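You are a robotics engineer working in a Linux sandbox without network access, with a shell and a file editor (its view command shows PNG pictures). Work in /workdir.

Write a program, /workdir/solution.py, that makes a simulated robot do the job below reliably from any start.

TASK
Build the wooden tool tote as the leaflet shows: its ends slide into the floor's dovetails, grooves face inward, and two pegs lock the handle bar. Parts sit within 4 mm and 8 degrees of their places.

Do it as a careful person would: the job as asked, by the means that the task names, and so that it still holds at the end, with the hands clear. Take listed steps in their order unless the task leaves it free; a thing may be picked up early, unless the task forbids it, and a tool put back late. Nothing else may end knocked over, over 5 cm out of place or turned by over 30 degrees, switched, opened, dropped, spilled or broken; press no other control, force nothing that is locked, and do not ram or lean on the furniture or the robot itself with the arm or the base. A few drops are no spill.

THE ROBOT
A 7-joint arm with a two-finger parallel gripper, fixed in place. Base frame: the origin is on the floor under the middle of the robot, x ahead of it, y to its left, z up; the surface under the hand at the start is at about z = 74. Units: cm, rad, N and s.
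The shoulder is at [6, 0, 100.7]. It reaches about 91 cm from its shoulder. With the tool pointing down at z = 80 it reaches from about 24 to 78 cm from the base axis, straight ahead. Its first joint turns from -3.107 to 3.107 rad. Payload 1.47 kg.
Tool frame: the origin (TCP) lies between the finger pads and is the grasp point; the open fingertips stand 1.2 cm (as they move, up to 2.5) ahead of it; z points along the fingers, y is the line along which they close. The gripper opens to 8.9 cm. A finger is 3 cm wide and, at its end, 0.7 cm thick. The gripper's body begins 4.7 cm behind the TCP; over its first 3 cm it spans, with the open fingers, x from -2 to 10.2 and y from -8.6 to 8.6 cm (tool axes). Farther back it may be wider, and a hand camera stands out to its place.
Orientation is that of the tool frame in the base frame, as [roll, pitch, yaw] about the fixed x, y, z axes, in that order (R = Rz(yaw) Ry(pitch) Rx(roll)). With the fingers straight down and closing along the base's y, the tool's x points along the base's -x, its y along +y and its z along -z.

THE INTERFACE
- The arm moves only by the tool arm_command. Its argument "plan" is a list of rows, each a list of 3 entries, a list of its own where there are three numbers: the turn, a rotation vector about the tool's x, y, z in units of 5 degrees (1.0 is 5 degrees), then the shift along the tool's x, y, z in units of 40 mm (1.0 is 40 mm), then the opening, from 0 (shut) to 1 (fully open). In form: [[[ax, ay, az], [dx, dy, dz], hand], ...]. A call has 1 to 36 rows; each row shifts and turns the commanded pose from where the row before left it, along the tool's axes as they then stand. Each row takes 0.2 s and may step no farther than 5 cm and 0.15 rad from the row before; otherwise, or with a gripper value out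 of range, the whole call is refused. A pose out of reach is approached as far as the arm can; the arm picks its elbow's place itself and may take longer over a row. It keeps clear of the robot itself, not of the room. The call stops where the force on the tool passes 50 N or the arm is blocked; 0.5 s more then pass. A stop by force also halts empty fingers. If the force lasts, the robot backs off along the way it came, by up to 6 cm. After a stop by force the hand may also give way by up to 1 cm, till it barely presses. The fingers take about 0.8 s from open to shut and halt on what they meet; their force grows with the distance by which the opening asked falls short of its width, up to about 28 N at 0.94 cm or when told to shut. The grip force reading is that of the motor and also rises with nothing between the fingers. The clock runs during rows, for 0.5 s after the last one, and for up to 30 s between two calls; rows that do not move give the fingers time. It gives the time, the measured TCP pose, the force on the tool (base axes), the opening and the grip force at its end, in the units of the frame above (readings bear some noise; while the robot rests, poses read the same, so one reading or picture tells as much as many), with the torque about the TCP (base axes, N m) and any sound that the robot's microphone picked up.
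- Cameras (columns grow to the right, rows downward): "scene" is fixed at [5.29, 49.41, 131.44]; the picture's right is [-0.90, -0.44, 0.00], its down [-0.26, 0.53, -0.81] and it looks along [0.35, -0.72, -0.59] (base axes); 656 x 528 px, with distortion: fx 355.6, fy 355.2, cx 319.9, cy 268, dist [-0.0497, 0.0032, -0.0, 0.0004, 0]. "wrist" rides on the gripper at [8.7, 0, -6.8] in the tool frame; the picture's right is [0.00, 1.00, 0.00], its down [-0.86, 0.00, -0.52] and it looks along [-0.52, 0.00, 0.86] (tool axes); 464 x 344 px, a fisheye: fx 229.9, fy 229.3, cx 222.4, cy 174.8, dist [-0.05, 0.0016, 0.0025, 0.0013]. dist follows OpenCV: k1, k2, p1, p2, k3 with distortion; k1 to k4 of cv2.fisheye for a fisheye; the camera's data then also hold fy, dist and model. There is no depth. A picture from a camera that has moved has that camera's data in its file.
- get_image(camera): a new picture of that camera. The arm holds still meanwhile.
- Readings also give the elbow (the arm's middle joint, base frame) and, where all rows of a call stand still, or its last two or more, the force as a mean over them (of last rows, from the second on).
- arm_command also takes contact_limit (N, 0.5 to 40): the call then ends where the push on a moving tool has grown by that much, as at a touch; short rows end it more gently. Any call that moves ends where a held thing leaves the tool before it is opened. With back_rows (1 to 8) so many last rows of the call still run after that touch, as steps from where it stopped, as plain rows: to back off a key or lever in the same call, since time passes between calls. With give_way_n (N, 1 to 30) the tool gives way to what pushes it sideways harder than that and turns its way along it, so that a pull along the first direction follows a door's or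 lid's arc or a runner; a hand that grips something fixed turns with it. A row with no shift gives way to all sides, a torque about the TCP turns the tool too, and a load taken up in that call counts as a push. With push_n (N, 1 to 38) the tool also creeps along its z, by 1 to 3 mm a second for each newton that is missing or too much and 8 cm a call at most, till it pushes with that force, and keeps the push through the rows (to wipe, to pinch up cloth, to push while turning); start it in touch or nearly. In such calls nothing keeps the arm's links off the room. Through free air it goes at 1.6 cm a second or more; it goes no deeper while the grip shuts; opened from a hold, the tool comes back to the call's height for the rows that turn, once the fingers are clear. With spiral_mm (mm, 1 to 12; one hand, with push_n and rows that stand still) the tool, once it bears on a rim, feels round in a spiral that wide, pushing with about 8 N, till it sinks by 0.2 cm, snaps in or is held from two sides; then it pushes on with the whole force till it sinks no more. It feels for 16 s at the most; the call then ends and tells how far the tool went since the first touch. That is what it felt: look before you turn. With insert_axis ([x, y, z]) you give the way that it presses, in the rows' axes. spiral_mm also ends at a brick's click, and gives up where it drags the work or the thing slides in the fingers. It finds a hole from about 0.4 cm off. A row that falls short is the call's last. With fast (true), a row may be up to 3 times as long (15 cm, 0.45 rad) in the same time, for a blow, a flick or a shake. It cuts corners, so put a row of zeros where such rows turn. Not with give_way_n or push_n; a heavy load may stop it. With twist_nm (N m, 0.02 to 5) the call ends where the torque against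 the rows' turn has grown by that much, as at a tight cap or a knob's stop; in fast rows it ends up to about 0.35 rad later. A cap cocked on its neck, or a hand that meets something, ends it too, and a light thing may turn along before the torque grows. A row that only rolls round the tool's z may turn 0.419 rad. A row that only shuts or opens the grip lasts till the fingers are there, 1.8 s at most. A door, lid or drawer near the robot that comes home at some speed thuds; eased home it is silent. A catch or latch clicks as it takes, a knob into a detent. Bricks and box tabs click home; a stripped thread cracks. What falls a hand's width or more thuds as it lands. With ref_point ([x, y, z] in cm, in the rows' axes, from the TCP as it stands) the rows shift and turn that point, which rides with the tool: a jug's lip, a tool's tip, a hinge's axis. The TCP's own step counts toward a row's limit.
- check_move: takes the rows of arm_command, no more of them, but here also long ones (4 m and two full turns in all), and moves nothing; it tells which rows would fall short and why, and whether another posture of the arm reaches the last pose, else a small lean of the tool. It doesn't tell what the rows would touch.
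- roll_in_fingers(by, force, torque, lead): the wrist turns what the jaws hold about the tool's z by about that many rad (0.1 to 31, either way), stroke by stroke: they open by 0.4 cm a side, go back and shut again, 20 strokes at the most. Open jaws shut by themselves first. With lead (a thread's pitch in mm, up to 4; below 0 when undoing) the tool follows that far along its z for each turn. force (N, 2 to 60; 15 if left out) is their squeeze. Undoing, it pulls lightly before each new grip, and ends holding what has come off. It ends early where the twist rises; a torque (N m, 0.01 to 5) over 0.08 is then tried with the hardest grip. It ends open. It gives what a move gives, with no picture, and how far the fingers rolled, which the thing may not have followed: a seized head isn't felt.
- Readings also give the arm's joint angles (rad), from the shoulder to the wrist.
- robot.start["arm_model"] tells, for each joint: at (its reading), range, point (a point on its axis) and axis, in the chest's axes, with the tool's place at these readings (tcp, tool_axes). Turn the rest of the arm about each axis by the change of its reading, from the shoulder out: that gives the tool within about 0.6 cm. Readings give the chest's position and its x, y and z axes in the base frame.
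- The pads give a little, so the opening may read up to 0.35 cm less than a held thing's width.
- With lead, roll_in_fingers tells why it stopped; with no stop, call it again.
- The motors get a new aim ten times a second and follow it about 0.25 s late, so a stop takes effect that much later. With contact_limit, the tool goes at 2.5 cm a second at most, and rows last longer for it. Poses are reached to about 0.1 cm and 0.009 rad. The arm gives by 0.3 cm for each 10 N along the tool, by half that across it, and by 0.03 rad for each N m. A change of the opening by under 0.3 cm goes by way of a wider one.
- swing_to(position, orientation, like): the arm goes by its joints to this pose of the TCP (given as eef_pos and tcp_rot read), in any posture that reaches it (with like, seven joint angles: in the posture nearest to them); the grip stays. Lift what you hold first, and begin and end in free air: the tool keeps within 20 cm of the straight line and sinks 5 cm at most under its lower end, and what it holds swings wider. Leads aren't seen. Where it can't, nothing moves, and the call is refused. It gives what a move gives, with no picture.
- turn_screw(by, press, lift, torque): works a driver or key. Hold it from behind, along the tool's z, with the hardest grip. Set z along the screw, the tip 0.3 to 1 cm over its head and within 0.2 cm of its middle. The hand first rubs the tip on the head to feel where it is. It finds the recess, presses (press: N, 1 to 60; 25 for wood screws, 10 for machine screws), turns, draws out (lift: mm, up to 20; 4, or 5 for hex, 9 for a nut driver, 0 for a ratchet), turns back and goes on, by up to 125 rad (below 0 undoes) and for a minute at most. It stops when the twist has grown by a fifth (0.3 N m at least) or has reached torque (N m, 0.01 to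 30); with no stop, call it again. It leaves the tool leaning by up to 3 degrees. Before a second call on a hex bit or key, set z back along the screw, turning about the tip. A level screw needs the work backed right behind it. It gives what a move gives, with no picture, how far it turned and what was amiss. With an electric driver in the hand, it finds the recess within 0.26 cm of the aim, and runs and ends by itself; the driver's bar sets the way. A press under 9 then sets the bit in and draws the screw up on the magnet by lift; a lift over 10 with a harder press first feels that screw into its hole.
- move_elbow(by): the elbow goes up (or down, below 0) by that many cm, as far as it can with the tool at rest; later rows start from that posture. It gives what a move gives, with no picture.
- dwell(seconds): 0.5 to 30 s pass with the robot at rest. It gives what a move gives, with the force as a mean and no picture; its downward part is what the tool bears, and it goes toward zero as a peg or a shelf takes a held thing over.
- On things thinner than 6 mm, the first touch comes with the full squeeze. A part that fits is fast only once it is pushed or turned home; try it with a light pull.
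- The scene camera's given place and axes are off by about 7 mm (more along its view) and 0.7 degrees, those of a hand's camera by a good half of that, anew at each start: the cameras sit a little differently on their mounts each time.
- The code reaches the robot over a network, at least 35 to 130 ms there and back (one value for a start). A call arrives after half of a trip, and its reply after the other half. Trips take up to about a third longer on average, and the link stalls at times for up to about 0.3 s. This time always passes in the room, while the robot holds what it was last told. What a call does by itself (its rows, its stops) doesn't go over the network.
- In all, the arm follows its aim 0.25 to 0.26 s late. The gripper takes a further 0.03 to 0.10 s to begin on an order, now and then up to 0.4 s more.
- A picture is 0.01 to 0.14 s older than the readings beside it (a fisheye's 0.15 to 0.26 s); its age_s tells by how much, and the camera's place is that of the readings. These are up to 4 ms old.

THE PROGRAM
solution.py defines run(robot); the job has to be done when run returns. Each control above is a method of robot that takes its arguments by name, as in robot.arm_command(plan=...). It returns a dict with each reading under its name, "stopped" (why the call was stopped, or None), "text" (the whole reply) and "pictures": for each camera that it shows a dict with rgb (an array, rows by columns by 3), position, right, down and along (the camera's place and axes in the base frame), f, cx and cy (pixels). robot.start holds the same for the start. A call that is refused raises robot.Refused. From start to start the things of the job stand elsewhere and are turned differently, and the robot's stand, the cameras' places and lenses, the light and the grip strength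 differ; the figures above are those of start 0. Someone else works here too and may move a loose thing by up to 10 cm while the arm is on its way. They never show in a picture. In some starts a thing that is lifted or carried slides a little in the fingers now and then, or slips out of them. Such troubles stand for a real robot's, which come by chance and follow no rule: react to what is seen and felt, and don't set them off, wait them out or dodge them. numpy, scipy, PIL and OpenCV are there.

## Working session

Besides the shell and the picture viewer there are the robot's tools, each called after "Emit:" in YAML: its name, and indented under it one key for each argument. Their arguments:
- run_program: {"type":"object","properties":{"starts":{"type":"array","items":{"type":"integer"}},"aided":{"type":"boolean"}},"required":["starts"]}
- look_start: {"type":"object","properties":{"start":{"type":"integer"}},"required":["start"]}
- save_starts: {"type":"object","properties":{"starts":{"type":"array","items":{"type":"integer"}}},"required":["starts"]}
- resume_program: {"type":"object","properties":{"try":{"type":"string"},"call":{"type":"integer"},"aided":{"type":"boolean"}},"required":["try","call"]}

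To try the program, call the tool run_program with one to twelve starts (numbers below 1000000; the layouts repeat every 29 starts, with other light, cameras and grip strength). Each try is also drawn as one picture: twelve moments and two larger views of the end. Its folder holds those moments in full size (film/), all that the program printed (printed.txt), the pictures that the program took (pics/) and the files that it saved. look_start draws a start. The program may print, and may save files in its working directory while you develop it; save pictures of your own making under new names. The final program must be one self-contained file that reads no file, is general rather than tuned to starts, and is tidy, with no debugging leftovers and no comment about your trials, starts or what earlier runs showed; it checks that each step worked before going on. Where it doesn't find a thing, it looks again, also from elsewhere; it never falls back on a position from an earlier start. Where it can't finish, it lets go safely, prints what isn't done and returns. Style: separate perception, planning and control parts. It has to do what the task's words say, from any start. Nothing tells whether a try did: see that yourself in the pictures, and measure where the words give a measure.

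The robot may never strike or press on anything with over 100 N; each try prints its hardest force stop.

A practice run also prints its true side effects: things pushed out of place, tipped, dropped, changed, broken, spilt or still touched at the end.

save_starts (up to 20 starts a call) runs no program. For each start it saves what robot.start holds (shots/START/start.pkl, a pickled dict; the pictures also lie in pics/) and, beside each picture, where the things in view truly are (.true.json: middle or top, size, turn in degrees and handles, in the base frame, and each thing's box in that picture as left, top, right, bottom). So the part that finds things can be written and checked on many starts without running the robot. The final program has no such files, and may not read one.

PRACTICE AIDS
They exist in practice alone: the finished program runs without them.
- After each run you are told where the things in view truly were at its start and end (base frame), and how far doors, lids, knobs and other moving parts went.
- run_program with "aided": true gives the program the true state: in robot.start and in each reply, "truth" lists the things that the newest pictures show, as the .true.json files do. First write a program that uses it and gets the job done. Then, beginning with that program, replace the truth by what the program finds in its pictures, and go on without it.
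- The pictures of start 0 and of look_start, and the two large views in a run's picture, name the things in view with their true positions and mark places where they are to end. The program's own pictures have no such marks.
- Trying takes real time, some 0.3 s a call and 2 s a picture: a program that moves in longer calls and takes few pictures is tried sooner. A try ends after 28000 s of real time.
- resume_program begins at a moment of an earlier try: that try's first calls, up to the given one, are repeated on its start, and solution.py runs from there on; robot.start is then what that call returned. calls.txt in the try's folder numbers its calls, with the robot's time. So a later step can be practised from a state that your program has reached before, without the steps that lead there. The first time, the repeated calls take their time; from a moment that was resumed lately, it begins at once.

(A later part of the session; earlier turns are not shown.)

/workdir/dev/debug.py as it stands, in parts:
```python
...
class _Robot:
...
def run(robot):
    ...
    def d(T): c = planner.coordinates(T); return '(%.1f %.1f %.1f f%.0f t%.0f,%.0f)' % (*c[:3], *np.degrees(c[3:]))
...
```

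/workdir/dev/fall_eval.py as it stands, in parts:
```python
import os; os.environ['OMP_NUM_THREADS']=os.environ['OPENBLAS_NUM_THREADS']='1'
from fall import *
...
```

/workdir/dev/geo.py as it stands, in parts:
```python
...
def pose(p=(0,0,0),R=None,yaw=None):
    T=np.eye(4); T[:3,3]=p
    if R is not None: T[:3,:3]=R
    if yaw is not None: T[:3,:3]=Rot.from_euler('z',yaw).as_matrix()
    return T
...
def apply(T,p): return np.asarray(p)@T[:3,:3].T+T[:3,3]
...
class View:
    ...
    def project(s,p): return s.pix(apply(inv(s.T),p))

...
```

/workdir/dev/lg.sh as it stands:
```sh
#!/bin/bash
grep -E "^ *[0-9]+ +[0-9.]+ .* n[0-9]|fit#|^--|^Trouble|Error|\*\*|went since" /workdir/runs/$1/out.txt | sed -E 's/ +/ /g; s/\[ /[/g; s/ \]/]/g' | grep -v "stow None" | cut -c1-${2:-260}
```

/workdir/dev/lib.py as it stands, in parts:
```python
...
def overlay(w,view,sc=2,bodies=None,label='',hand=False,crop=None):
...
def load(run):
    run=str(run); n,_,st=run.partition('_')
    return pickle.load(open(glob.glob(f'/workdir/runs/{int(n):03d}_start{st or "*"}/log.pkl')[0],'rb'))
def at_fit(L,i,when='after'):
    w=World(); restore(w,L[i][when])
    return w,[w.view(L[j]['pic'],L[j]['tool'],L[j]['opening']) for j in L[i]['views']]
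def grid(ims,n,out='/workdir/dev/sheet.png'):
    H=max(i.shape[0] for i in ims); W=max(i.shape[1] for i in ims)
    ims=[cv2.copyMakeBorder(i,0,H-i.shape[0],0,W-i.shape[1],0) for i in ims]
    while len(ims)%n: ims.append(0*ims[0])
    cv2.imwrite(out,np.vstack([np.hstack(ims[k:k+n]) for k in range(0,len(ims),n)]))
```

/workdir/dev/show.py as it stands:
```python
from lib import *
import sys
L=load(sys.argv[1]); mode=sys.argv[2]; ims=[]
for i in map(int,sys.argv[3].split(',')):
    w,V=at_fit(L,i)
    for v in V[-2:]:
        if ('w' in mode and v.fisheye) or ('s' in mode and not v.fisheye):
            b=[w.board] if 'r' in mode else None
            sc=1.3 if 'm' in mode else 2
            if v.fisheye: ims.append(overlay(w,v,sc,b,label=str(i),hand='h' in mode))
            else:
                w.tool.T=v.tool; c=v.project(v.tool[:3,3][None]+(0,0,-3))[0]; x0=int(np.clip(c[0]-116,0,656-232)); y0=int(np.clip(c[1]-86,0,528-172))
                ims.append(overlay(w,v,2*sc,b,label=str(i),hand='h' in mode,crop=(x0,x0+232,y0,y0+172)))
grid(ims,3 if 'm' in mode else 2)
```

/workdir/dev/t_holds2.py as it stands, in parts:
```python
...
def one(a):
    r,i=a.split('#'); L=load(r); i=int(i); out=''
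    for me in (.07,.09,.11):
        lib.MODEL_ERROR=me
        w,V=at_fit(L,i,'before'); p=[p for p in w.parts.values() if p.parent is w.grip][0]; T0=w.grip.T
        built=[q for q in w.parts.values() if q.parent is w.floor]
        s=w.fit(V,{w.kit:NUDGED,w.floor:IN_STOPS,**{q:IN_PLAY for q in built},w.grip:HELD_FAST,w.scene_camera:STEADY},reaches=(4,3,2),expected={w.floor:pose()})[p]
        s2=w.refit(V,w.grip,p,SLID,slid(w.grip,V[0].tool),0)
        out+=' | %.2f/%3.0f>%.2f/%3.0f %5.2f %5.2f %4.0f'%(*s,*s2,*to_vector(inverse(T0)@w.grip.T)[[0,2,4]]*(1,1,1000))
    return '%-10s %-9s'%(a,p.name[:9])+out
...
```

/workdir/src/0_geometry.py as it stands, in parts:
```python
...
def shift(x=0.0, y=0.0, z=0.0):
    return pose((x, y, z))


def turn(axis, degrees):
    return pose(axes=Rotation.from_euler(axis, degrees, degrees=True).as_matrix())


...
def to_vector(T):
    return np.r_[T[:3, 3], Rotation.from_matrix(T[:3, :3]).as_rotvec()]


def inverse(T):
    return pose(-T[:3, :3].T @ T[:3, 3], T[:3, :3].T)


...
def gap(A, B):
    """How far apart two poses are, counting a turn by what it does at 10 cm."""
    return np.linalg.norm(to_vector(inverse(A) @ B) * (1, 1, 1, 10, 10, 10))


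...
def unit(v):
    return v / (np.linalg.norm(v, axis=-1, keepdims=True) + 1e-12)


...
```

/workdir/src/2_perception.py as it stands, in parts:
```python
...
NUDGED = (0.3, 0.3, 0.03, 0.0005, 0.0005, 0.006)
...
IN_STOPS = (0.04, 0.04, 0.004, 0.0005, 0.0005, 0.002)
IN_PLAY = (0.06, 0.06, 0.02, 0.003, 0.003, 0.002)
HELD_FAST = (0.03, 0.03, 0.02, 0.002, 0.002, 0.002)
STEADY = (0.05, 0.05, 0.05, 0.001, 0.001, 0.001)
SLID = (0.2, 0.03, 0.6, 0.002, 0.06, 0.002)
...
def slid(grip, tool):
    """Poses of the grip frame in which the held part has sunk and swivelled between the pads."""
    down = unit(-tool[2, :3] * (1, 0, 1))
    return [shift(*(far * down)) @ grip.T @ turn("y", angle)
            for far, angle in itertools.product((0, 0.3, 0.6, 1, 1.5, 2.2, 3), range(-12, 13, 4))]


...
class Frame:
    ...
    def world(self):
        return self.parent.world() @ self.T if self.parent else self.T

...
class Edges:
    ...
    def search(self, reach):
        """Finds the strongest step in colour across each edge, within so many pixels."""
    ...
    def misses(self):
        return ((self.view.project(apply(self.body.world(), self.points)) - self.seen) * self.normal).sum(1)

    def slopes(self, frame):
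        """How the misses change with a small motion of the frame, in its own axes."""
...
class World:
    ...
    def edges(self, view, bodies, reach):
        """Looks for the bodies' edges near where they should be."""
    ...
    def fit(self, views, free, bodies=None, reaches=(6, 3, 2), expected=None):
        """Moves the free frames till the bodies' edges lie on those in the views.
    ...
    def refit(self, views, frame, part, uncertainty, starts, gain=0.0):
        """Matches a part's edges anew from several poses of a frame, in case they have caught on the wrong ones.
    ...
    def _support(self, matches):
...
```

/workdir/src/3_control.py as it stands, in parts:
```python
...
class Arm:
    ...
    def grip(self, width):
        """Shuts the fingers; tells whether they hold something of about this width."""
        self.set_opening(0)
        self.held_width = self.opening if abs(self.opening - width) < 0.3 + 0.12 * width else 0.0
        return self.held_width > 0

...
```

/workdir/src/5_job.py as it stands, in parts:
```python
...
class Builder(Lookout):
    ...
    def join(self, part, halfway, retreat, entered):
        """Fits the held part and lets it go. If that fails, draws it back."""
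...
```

Emit:
run_program:
  starts: [26,28]
  aided: true

```text
start 26: the program ran to its end; ended at 723 s after 249 calls; force stops 0; side effects: none; picture: runs/024_start26/film.png
truly, at the start (base frame, cm): tote end middle [37.5, 20.0, 82.4], turned -90.0 degrees; tote side middle [32.0, -27.0, 78.8], turned -90.0 degrees; oak peg middle [50.5, -25.0, 78.1], turned -90.0 degrees; tote end middle [37.5, 26.8, 82.4], turned 90.0 degrees; tote side middle [38.2, -27.0, 78.8], turned 90.0 degrees; oak peg middle [50.5, -31.0, 78.1], turned -90.0 degrees; tote divider middle [37.5, 33.5, 78.0], turned -90.0 degrees; tote divider middle [53.0, 22.5, 78.0], turned -90.0 degrees; tote divider middle [53.0, 30.0, 78.0], turned -90.0 degrees; oak handle bar middle [56.3, 0.0, 77.4], turned -90.0 degrees; tote floor middle [44.5, 0.0, 76.1], turned -90.0 degrees; tote board middle [44.5, 0.0, 75.8], turned -90.0 degrees; tote leaflet middle [71.9, 6.2, 87.3], turned -88.0 degrees
truly, at the end (base frame, cm): tote end middle [44.6, -11.5, 83.4], turned -90.0 degrees; tote side middle [38.9, 0.0, 79.1], turned -90.0 degrees; oak peg middle [44.5, -12.8, 88.2], turned -90.0 degrees; tote end middle [44.5, 11.5, 83.4], turned 90.0 degrees; tote side middle [50.2, 0.0, 79.1], turned 90.0 degrees; oak peg middle [44.4, 12.8, 88.2], turned -90.0 degrees; tote divider middle [44.5, 5.5, 79.8], turned -90.0 degrees; tote divider middle [44.5, -5.5, 79.8], turned -90.0 degrees; tote divider middle [44.5, 0.0, 79.8], turned -90.0 degrees; oak handle bar middle [44.5, 0.0, 87.9], turned -90.0 degrees; tote floor middle [44.5, 0.0, 76.1], turned -90.0 degrees; tote board middle [44.5, 0.0, 75.8], turned -90.0 degrees; tote leaflet middle [71.9, 6.2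, 87.3], turned -88.0 degrees
The tote is built.

start 28: the program ran to its end; ended at 706 s after 245 calls; force stops 0; side effects: none; picture: runs/024_start28/film.png
truly, at the start (base frame, cm): tote end middle [19.4, 47.7, 82.4], turned -45.0 degrees; tote side middle [48.8, 10.6, 78.8], turned -45.0 degrees; oak peg middle [60.5, 25.1, 78.1], turned -45.0 degrees; tote end middle [14.6, 52.5, 82.4], turned 135.0 degrees; tote side middle [53.2, 15.0, 78.8], turned 135.0 degrees; oak peg middle [64.7, 20.9, 78.1], turned -45.0 degrees; tote divider middle [9.9, 57.3, 78.0], turned -45.0 degrees; tote divider middle [28.6, 60.5, 78.0], turned -45.0 degrees; tote divider middle [23.3, 65.8, 78.0], turned -45.0 degrees; oak handle bar middle [46.9, 46.9, 77.4], turned -45.0 degrees; tote floor middle [38.5, 38.5, 76.1], turned -45.0 degrees; tote board middle [38.5, 38.5, 75.8], turned -45.0 degrees
truly, at the end (base frame, cm): tote end middle [46.7, 30.4, 83.4], turned -45.0 degrees; tote side middle [34.5, 34.6, 79.1], turned -45.0 degrees; oak peg middle [47.6, 29.6, 88.2], turned -45.0 degrees; tote end middle [30.4, 46.8, 83.4], turned 135.0 degrees; tote side middle [42.6, 42.6, 79.1], turned 135.0 degrees; oak peg middle [29.5, 47.6, 88.2], turned -45.0 degrees; tote divider middle [34.7, 42.6, 79.8], turned -45.0 degrees; tote divider middle [42.4, 34.8, 79.8], turned -46.0 degrees; tote divider middle [38.5, 38.7, 79.8], turned -45.0 degrees; oak handle bar middle [38.5, 38.6, 87.9], turned -45.0 degrees; tote floor middle [38.6, 38.6, 76.1], turned -45.0 degrees; tote board middle [38.5, 38.5, 75.8], turned -45.0 degrees; tote leaflet middle [65.7, 51.8, 87.3], turned -42.0 degrees
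The tote is built.
```

```bash
cd /workdir; ls -la runs/024_start2*; grep -h "refit\|Trouble" runs/024_*/out.txt | sed -E 's/ +/ /g' | head -40; for s in 26 28; do grep "check_hold.*divider" runs/024_start$s/out.txt | sed -E 's/ +/ /g' | cut -c1-200; done
```

```text
runs/024_start26:
total 59328
drwxr-xr-x  4 agent agent     4096 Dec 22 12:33 .
drwxr-xr-x 50 agent agent     4096 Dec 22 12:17 ..
-rw-r--r--  1 agent agent     5634 Jan  1  1970 calls.txt
drwxr-xr-x  2 agent agent     4096 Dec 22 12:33 film
-rw-r--r--  1 agent agent  1448104 Jan  1  1970 film.png
-rw-r--r--  1 agent agent 59118021 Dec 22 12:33 log.pkl
-rw-r--r--  1 agent agent    34131 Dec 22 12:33 out.txt
drwxr-xr-x  2 agent agent    12288 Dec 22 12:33 pics
-rw-r--r--  1 agent agent       20 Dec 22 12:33 printed.txt
-rw-r--r--  1 agent agent   105649 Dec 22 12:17 solution.py

runs/024_start28:
total 59296
drwxr-xr-x  4 agent agent     4096 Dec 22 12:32 .
drwxr-xr-x 50 agent agent     4096 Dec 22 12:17 ..
-rw-r--r--  1 agent agent     5539 Jan  1  1970 calls.txt
drwxr-xr-x  2 agent agent     4096 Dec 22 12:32 film
-rw-r--r--  1 agent agent  1412627 Jan  1  1970 film.png
-rw-r--r--  1 agent agent 59123877 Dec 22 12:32 log.pkl
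-rw-r--r--  1 agent agent    33529 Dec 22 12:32 out.txt
drwxr-xr-x  2 agent agent    12288 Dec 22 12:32 pics
-rw-r--r--  1 agent agent       20 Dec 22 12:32 printed.txt
-rw-r--r--  1 agent agent   105649 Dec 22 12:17 solution.py
 ** refit first divider [ -0.02 0.13 0.00 | -1 -1 -7] s0.90 b62 0.1s
 ** refit third divider [ -0.01 0.10 0.00 | -0 0 -1] s0.90 b55 0.1s
 ** refit second side [ -0.11 -0.00 0.39 | -0 46 0] s0.98 b147 3.0s
 ** refit first divider [ -0.03 -0.01 0.00 | 0 0 -2] s0.95 b94 0.1s
 ** refit handle bar [ 0.01 -0.00 -0.00 | 0 0 0] s0.94 b114 0.9s
 fit#73 check_hold kit[ -0.04 0.01 0.01 | -0 -0 -1] grip[ -0.08 0.01 -0.04 | -0 3 0] first divider [ -0.04 0.26 6.61 | -0 -2 -3] s0.95 b64 floor s0.84 fit s0.94
 fit#81 check_hold kit[ -0.01 0.01 -0.02 | 0 -0 -1] grip[ -0.17 0.02 0.01 | -0 1 0] second divider [ -0.00 -0.07 6.60 | -1 -0 -5] s0.95 b63 floor s0.92 fit s0.95
 fit#89 check_hold kit[ 0.03 -0.10 -0.01 | -0 -0 -2] grip[ 0.19 0.02 -0.01 | -0 -0 0] third divider [ 0.08 0.19 6.37 | 1 1 -4] s0.87 b46 floor s0.94 fit s0.96
 fit#73 check_hold kit[ 0.02 0.05 -0.02 | -0 -0 0] grip[ 0.04 -0.01 -0.07 | -0 3 -0] first divider [ -0.15 0.09 6.44 | 1 5 -11] s0.93 b74 floor s0.92 fit s0.92
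 fit#81 check_hold kit[ -0.02 0.02 -0.04 | -0 -0 -0] grip[ -0.01 -0.00 -0.01 | 0 3 0] second divider [ -0.10 -0.03 6.56 | 3 -0 -9] s0.95 b64 floor s0.94 fit s0.96
 fit#89 check_hold kit[ -0.01 0.03 -0.00 | 0 -0 -2] grip[ -0.02 0.00 -0.05 | 0 -2 -0] third divider [ -0.22 -0.05 6.68 | 2 1 -11] s0.94 b61 floor s0.93 fit s0.95
```

```bash
cd /workdir/dev; cat t_slid2.py; python3 show.py 24_26 ws 89,81; python3 - <<'E'
from lib import *
L=load('24_26')
for j in L[89]['views']:
    for t in L[j]['truth'] or []:
        if t['name']=='tote divider': print(j,t)
E
```

```text
from lib import *
import sys
L=load(sys.argv[1]); ims=[]
for i in map(int,sys.argv[2].split(',')):
    w,V=at_fit(L,i); p=[p for p in w.parts.values() if p.parent is w.grip][0]; T=w.grip.T
    s0=w.refit(V,w.grip,p,SLID,[]); print(i,p.name,'old %.2f %.0f'%s0)
    res=[]
    for off,rs in itertools.product(SLIDES,((8,4,2,2),(3,2))):
        w.grip.T=T@off; s=w.fit(V,{w.grip:SLID},[p],rs)[p]; d=to_vector(inverse(T)@w.grip.T); res.append((round(s.balance),round(s.share,2),np.round(d[[0,2]],2).tolist(),round(d[4]*1000),w.grip.T))
    res.sort(key=lambda r:-r[0]); top=[]
    for r in res:
        if all(gap(r[-1],q[-1])>.3 for q in top): top.append(r)
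    for r in top[:5]: print('   ',r[:4])
    for G in [T]+[r[-1] for r in top[:2]]:
        w.grip.T=G
        for v in V:
            w.tool.T=v.tool; c=v.project(apply(p.world(),p.shape.middle)[None])[0]; R=100 if v.fisheye else 50; x0,y0=int(max(c[0]-R,0)),int(max(c[1]-R,0))
            ims.append(overlay(w,v,200/R,[p],crop=(x0,x0+2*R,y0,y0+2*R)))
grid(ims[0::2]+ims[1::2],3)
87 {'name': 'tote divider', 'centre': [44.6, 5.4, 86.2], 'size': [0.8, 10.9, 5.7], 'yaw': -90.0, 'tilt': 0, 'foot_top_z': [83.4, 89.1]}
87 {'name': 'tote divider', 'centre': [44.5, -5.5, 79.8], 'size': [0.8, 10.9, 5.7], 'yaw': -90.0, 'tilt': 0, 'foot_top_z': [77.0, 82.7]}
87 {'name': 'tote divider', 'centre': [44.6, 0.1, 79.8], 'size': [0.8, 10.9, 5.7], 'yaw': -90.0, 'tilt': 0, 'foot_top_z': [77.0, 82.7]}
88 {'name': 'tote divider', 'centre': [44.6, 5.4, 86.2], 'size': [0.8, 10.9, 5.7], 'yaw': -90.0, 'tilt': 0, 'foot_top_z': [83.4, 89.1]}
88 {'name': 'tote divider', 'centre': [44.5, -5.5, 79.8], 'size': [0.8, 10.9, 5.7], 'yaw': -90.0, 'tilt': 0, 'foot_top_z': [77.0, 82.7]}
88 {'name': 'tote divider', 'centre': [44.6, 0.1, 79.8], 'size': [0.8, 10.9, 5.7], 'yaw': -90.0, 'tilt': 0, 'foot_top_z': [77.0, 82.7]}
```

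View /workdir/dev/sheet.png

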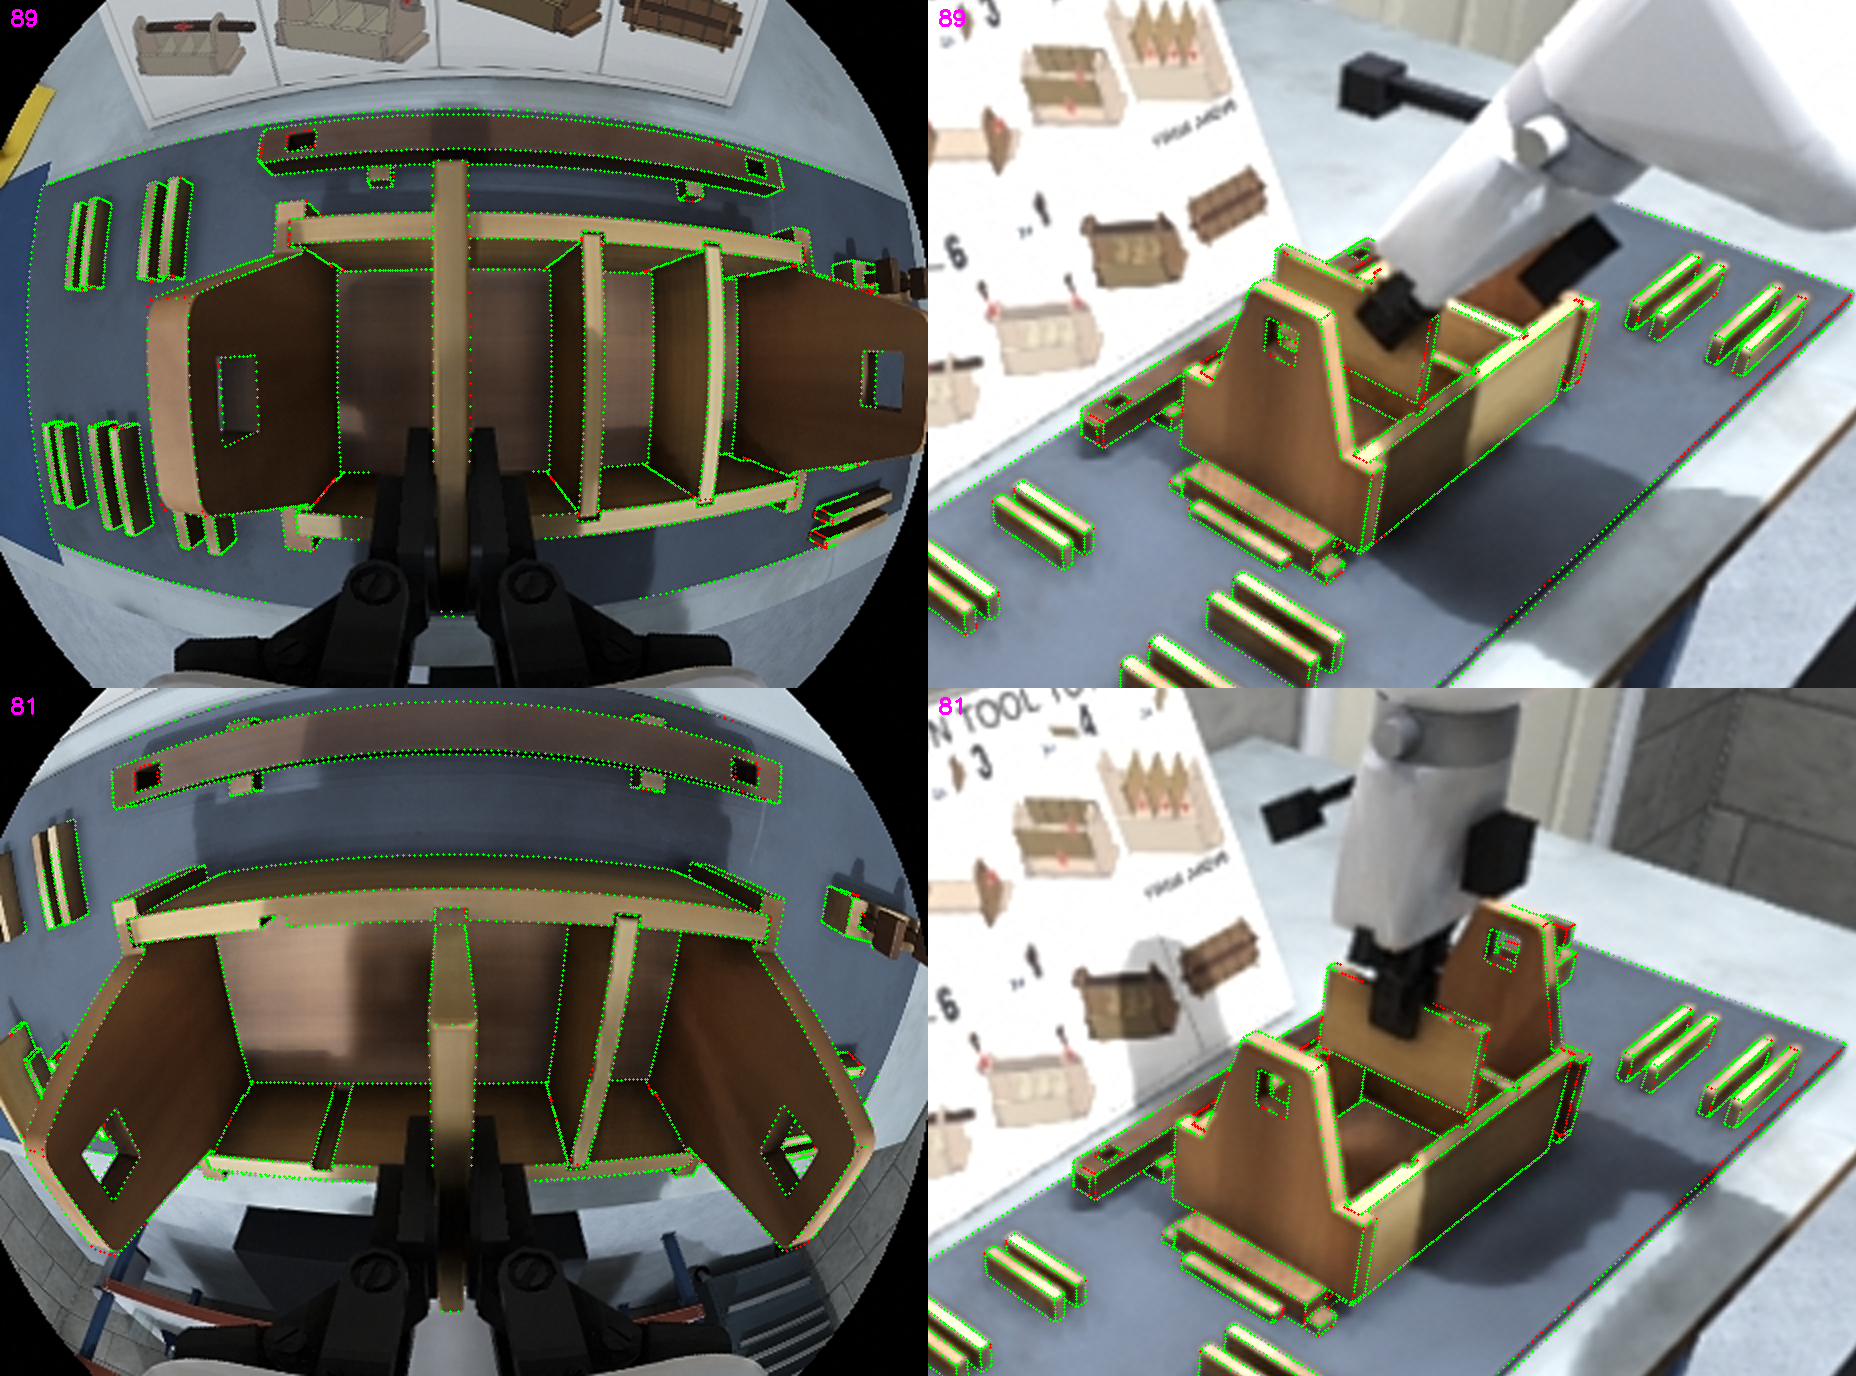

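```bash
cd /workdir/dev; cat > t_alias.py <<'E'
import os; os.environ['OMP_NUM_THREADS']=os.environ['OPENBLAS_NUM_THREADS']='1'
from lib import *
import sys
ims=[]
for a in sys.argv[1:]:
    r,i=a.split('#'); L=load(r); i=int(i)
    w,V=at_fit(L,i); p=[p for p in w.parts.values() if p.parent is w.grip][0]; T=w.grip.T
    per=lambda: ' '.join('%.2f/%3.0f'%w._support(w.edges(v,[p],2))[p] for v in V)
    s0=w.refit(V,w.grip,p,SLID,[]); print(a,p.name,'old %.2f %.0f'%s0, per())
    res=[]
    for G,rs in itertools.product(slid(w.grip,V[0].tool),((8,4,2,2),(3,2))):
        w.grip.T=G; s=w.fit(V,{w.grip:SLID},[p],rs)[p]; d=to_vector(inverse(T)@w.grip.T); res.append((round(s.balance),round(s.share,2),np.round(d[[0,1,2]],2).tolist(),round(d[4]*1000),per(),w.grip.T))
    res.sort(key=lambda r:-r[0]); top=[]
    for r in res:
        if all(gap(r[-1],q[-1])>.3 for q in top): top.append(r)
    for r in top[:6]: print('   ',*r[:5])
    for G in [T]+[r[-1] for r in top[:2]]:
        w.grip.T=G
        for v in V:
            w.tool.T=v.tool; c=v.project(apply(p.world(),p.shape.middle)[None])[0]; R=130 if v.fisheye else 45; x0,y0=int(max(c[0]-R,0)),int(max(c[1]-R,0))
            ims.append(overlay(w,v,260/R,[p],crop=(x0,x0+2*R,y0,y0+2*R)))
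grid(ims[0:6:2]+ims[1:6:2],3)
E
python3 t_alias.py 24_26#89 24_28#89 24_26#81 24_26#73 24_28#81 24_28#73
```

```text
24_26#89 third divider old 0.87 49 0.88/ 44 0.69/  5
    56 0.9 [0.03, 0.01, -0.02] -6 0.89/ 47 0.71/  5
    56 0.9 [-0.28, -0.0, 0.57] 67 0.95/ 58 0.49/ -2
    56 0.92 [-0.41, -0.01, 1.11] 92 0.97/ 59 0.47/ -2
    56 0.92 [-0.56, -0.01, 1.42] 134 0.97/ 57 0.48/ -2
    54 0.91 [-0.57, -0.01, 1.1] 160 0.97/ 57 0.44/ -4
    54 0.92 [-0.55, -0.02, 1.53] 65 0.97/ 56 0.46/ -2
24_28#89 third divider old 0.94 64 0.94/ 55 0.81/  9
    65 0.96 [-0.67, -0.02, 1.86] 172 0.95/ 51 0.81/ 11
    64 0.94 [0.01, 0.0, 0.01] -3 0.94/ 55 0.81/  9
    60 0.94 [-0.75, -0.03, 1.97] 136 0.96/ 54 0.72/  6
    60 0.93 [-0.81, -0.02, 1.85] 240 0.96/ 53 0.71/  6
    59 0.92 [-0.18, 0.0, 0.29] 45 0.90/ 46 0.80/ 10
    59 0.93 [-0.53, -0.02, 1.48] 132 0.95/ 51 0.81/ 10
24_26#81 second divider old 0.94 63 0.96/ 54 0.75/  9
    65 0.95 [0.06, 0.0, 0.03] -14 0.96/ 54 0.78/ 10
    53 0.88 [0.11, 0.0, 0.07] 79 0.97/ 59 0.52/ -4
    47 0.86 [-0.13, 0.0, 0.78] 101 0.96/ 55 0.44/ -7
    46 0.85 [0.03, 0.0, 0.54] 72 0.96/ 56 0.39/-10
    44 0.84 [-0.06, 0.0, 0.41] 104 0.97/ 58 0.40/-10
    43 0.85 [0.16, 0.0, 0.14] -43 0.91/ 44 0.58/ -1
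24_26#73 first divider old 0.94 65 0.97/ 59 0.71/  6
    68 0.94 [0.07, 0.0, 0.01] -19 0.97/ 59 0.74/  7
    67 0.94 [-0.11, 0.0, 0.01] 39 0.97/ 59 0.76/  9
    59 0.92 [-0.24, 0.01, -0.0] 87 0.97/ 58 0.67/  4
    58 0.91 [0.19, 0.01, 0.04] -81 0.97/ 58 0.66/  3
    57 0.9 [0.1, 0.01, 0.04] -52 0.95/ 56 0.60/  1
    53 0.89 [-0.49, 0.01, 1.15] 118 0.97/ 55 0.55/ -2
24_28#81 second divider old 0.95 66 0.96/ 54 0.81/ 12
    68 0.96 [-0.0, -0.0, 0.02] -1 0.96/ 54 0.85/ 14
    64 0.93 [0.11, 0.01, -0.16] 23 0.92/ 49 0.77/ 11
    59 0.9 [-0.03, -0.0, 0.39] 59 0.92/ 48 0.77/ 11
    52 0.89 [0.25, -0.0, 0.23] -63 0.92/ 45 0.69/  6
    49 0.87 [0.04, 0.0, -0.18] -40 0.89/ 41 0.79/ 11
    48 0.87 [0.13, -0.0, 0.14] -35 0.91/ 44 0.70/  6
24_28#73 first divider old 0.97 89 0.97/ 61 0.91/ 28
    90 0.97 [-0.08, -0.0, 0.13] 27 0.97/ 61 0.90/ 27
    87 0.96 [0.03, -0.0, 0.11] -2 0.97/ 61 0.89/ 26
    85 0.96 [-0.19, -0.0, 0.15] 56 0.97/ 58 0.89/ 27
    78 0.92 [-0.31, 0.0, 0.51] 87 0.93/ 52 0.86/ 25
    72 0.91 [0.11, 0.0, 0.13] -61 0.95/ 57 0.78/ 16
    71 0.94 [-0.78, 0.0, -0.23] 20 0.94/ 48 0.88/ 23
```

View /workdir/dev/sheet.png

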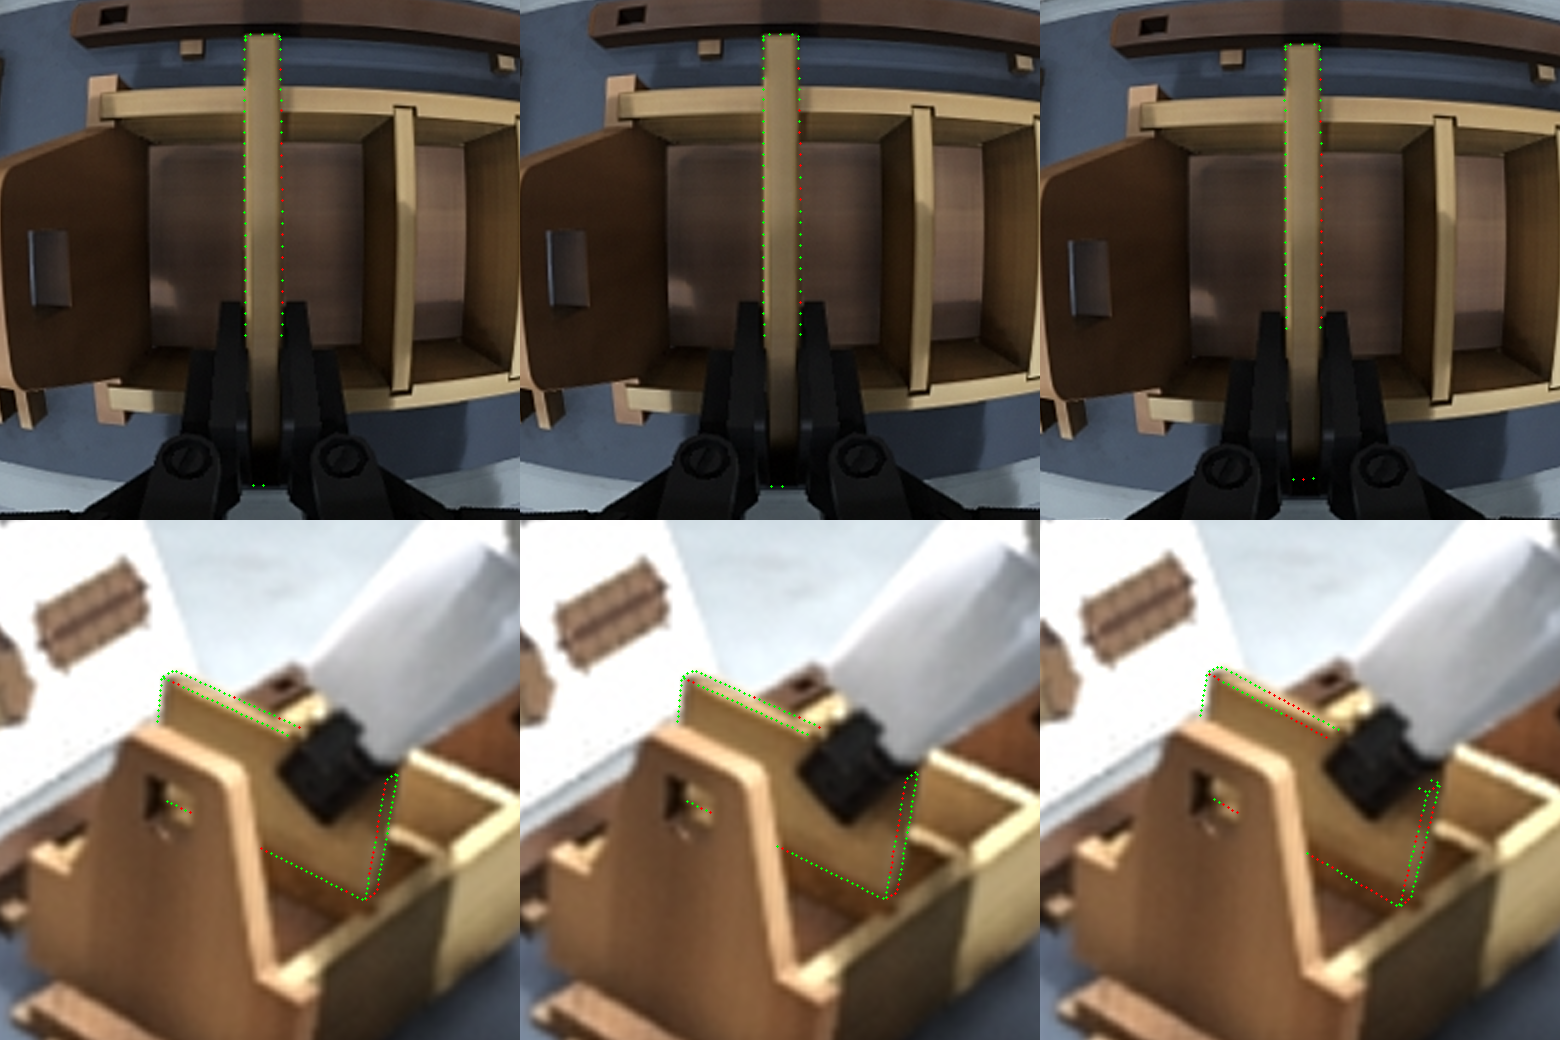

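```bash
cd /workdir/dev; cat t_holds.py; cat t_slid4.py | head -40; python3 - <<'E'
from lib import *
L=load('24_26')
import re
for l in open('/workdir/runs/024_start26/out.txt'):
    m=re.search(r'fit#(\d+) check_hold',l)
    if m:
        i=int(m[1]); w,V=at_fit(L,i); p=[p for p in w.parts.values() if p.parent is w.grip][0]; w.tool.T=V[0].tool
        mid=apply(p.world(),p.shape.middle)
        t=min(L[L[i]['views'][-1]]['truth'],key=lambda t:np.linalg.norm(t['centre']-mid))
        print(i,p.name,np.round(t['centre']-mid,2),t['tilt'],t['yaw'],t['size'],t['foot_top_z'])
E
```

```text
import os; os.environ['OMP_NUM_THREADS']=os.environ['OPENBLAS_NUM_THREADS']='1'
from lib import *
import sys, multiprocessing as mp
def one(run):
    L=pickle.load(open(run,'rb')); out=[]; n=0; shares=[]
    fits=[i for i,e in enumerate(L) if e['kind']=='fit']
    for i,nx in zip(fits,fits[1:]):
        e=L[i]
        if len(e['views'])!=2 or not any(f[1]=='grip' for f in e['before']['fr'].values()): continue
        w,V=at_fit(L,i,'before'); p=[p for p in w.parts.values() if p.parent is w.grip][0]; T0=w.grip.T; n+=1
        built=[q for q in w.parts.values() if q.parent is w.floor]
        for q in built:
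            if q.shape is END: q.T=levelled(q.T,END,2); q.T[0,3]=np.sign(q.T[0,3])*SLOT_X
        s=w.fit(V,{w.kit:NUDGED,w.floor:IN_STOPS,**{q:IN_PLAY for q in built},w.grip:HELD_FAST,w.scene_camera:STEADY},reaches=(4,3,2),expected={w.floor:pose()})[p]
        T=w.grip.T; s2=w.refit(V,w.grip,p,SLID,slid(w.grip,V[0].tool),0.06); shares.append(s.share)
        f=lambda A:'%.2f %.2f %4.0f'%tuple(to_vector(inverse(T0)@A)[[0,2,4]]*(1,1,1000))
        old=L[nx]['before']['fr']['grip'][0]; tag='%s #%d %s'%(run.split('/')[-2],i,p.name)
        if w.grip.T is not T or gap(old,T)>.25: out.append('%s s%.2f/%.0f -> s%.2f/%.0f new %s | old %s'%(tag,*s,*s2,f(w.grip.T),f(old)))
        if p.shape is BAR:
            new=[w.lean_of(w.parts[k],V) for k in ENDS]; was=[abs(abs(apply(L[nx]['before']['fr'][k][0],(0,0,13.1))[0])-11.5) for k in ENDS]
            if max(new+was)>.25: out.append('%s leans %s old %s'%(tag,np.round(new,2),np.round(was,2)))
    return out+['%s %d holds, least shares %s'%(run.split('/')[-2],n,np.sort(shares)[:4].round(2))]
if __name__=='__main__':
    with mp.Pool(2) as pool:
        for o in pool.imap(one,sorted(glob.glob('/workdir/runs/%s/log.pkl'%sys.argv[1]))): print('\n'.join(o),flush=True)
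from lib import *
import sys
L=load(sys.argv[1])
for i in map(int,sys.argv[2].split(',')):
    w,V=at_fit(L,i); p=[p for p in w.parts.values() if p.parent is w.grip][0]; T=w.grip.T
    down=unit(-V[0].tool[2,:3]*(1,0,1)); print(i,p.name,'down',down,'com',apply(T@p.T,p.shape.middle))
    for d in (0,.3,.6,1,1.4):
        row=[]
        for a in (-12,-8,-4,0,4,8):
            w.grip.T=shift(*d*down)@T@turn('y',a); s=w.fit(V,{w.grip:(.05,.03,.1,.002,.01,.002)},[p],(3,2))[p]; row.append('%4.0f/%.2f'%(s.balance,s.share))
        print('  ',d,*row)
25 first end [0.05 0.03 0.06] 0 -90.0 [1.2, 13.8, 14.5] [77.7, 92.1]
35 second end [0.   0.05 0.03] 0 90.0 [1.2, 13.8, 14.5] [77.7, 92.2]
45 first side [0.07 0.05 0.06] 0 89.0 [22.9, 1.0, 7.2] [83.4, 90.7]
48 first side [0.06 0.01 0.01] 0 90.0 [22.9, 1.0, 7.2] [80.7, 88.0]
51 first side [0.07 0.01 0.03] 0 90.0 [22.9, 1.0, 7.2] [77.6, 84.9]
59 second side [0.06 0.02 0.  ] 0 -90.0 [22.9, 1.0, 7.2] [83.5, 90.8]
62 second side [ 0.02 -0.02  0.02] 0 -90.0 [22.9, 1.0, 7.2] [80.8, 88.0]
65 second side [ 0.02 -0.04 -0.02] 0 -90.0 [22.9, 1.0, 7.2] [77.6, 84.8]
73 first divider [0.04 0.06 0.07] 0 -90.0 [0.8, 10.9, 5.7] [83.6, 89.3]
81 second divider [ 0.06 -0.01 -0.01] 0 -90.0 [0.8, 10.9, 5.7] [83.6, 89.3]
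89 third divider [-0.05  0.03  0.03] 0 -90.0 [0.8, 10.9, 5.7] [83.4, 89.1]
97 handle bar [0.   0.04 0.02] 0 -90.0 [30.6, 2.0, 2.0] [87.0, 89.2]
100 handle bar [-0.01  0.04  0.02] 0 -90.0 [30.6, 2.0, 2.0] [87.0, 89.2]
103 handle bar [0.06 0.02 0.01] 0 -90.0 [30.6, 2.0, 2.0] [87.0, 89.1]
111 handle bar [-0.02  0.03  0.  ] 0 -90.0 [30.6, 2.0, 2.0] [86.9, 89.0]
114 handle bar [0.   0.06 0.05] 0 -90.0 [30.6, 2.0, 2.0] [87.1, 89.1]
117 handle bar [0.   0.02 0.09] 0 -90.0 [30.6, 2.0, 2.0] [87.0, 89.1]
125 first peg [-0.07  0.    0.  ] 1 -90.0 [1.2, 2.4, 5.0] [90.5, 95.6]
133 second peg [0.03 0.04 0.1 ] 0 -90.0 [1.2, 2.4, 5.0] [90.4, 95.5]
```

```bash
cd /workdir/dev; cat > t_tell.py <<'E'
import os; os.environ['OMP_NUM_THREADS']=os.environ['OPENBLAS_NUM_THREADS']='1'
from lib import *
import sys, multiprocessing as mp
def tell(w,V,p,cap):
    out=[]
    for v in V:
        for e in w.edges(v,[p],2):
            s=np.minimum(((e.slopes(w.grip)*SLID)**2).sum(1)/(2*e.slack)**2,1); wt=e.weight*s
            if cap: wt=wt/(1+np.bincount(e.lines,wt)[e.lines]/cap)
            good=e.found&(abs(e.misses())<e.slack); out.append((wt@good,wt.sum()))
    return np.sum(out,axis=0) if out else np.zeros(2)
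def hyps(w,V,p):
    T=w.grip.T; res=[]
    def rec():
        s=w._support([e for v in V for e in w.edges(v,[p],2)])[p]
        return dict(T=w.grip.T,s=tuple(s),t=[tell(w,V,p,c) for c in (0,8,3)])
    res.append(rec())
    for G,rs in itertools.product(slid(w.grip,V[0].tool),((8,4,2,2),(3,2))):
        w.grip.T=G; w.fit(V,{w.grip:SLID},[p],rs); res.append(rec())
    w.grip.T=T
    return res
def one(run):
    L=pickle.load(open(run,'rb')); out=[]; rnd=np.random.default_rng(1); last=None
    fits=[i for i,e in enumerate(L) if e['kind']=='fit']
    for i,nx in zip(fits,fits[1:]):
        e=L[i]
        if len(e['views'])!=2 or not any(f[1]=='grip' for f in e['before']['fr'].values()): continue
        w,V=at_fit(L,i,'before'); p=[p for p in w.parts.values() if p.parent is w.grip][0]
        if p.name==last and rnd.random()<.7: continue
        last=p.name
        true=L[nx]['before']['fr']['grip'][0] if L[nx]['before']['fr'][p.name][1]=='grip' else L[i]['after']['fr']['grip'][0]
        if gap(true,L[i]['after']['fr']['grip'][0])>.2: real=True
        else: real=False
        for k in range(3):
            w,V=at_fit(L,i,'before'); p=w.parts[p.name]
            if k:
                down=unit(-V[0].tool[2,:3]*(1,0,1)); com=apply(true@p.T,p.shape.middle)-(0,0,1.5)
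                sign=np.sign(np.cross(com,down)[1]); ang=sign*rnd.uniform(0,7)*min(abs(np.cross(com,down)[1])/2,1)
                S=shift(*(rnd.uniform(.25,1.2)*down))@shift(z=1.5)@turn('y',ang)@shift(z=-1.5)
                w.grip.T=inverse(S)@true
            built=[q for q in w.parts.values() if q.parent is w.floor]
            w.fit(V,{w.kit:NUDGED,w.floor:IN_STOPS,**{q:IN_PLAY for q in built},w.grip:HELD_FAST,w.scene_camera:STEADY},reaches=(4,3,2),expected={w.floor:pose()})
            out.append(dict(tag='%s#%d'%(run.split('/')[-2],i),name=p.name,k=k,real=real,true=true,P=p.T,h=hyps(w,V,p)))
    return out
if __name__=='__main__':
    with mp.Pool(2) as pool:
        R=sum(pool.imap(one,sorted(sum((glob.glob('/workdir/runs/%s/log.pkl'%g) for g in sys.argv[2:]),[]))),[])
    pickle.dump(R,open(sys.argv[1],'wb')); print(len(R))
E
time timeout 570 python3 t_tell.py tell_a.pkl '024*' '016*' '015*' '014*'
```

```text
99
real	5m17.293s
user	10m17.499s
sys	0m0.600s
```

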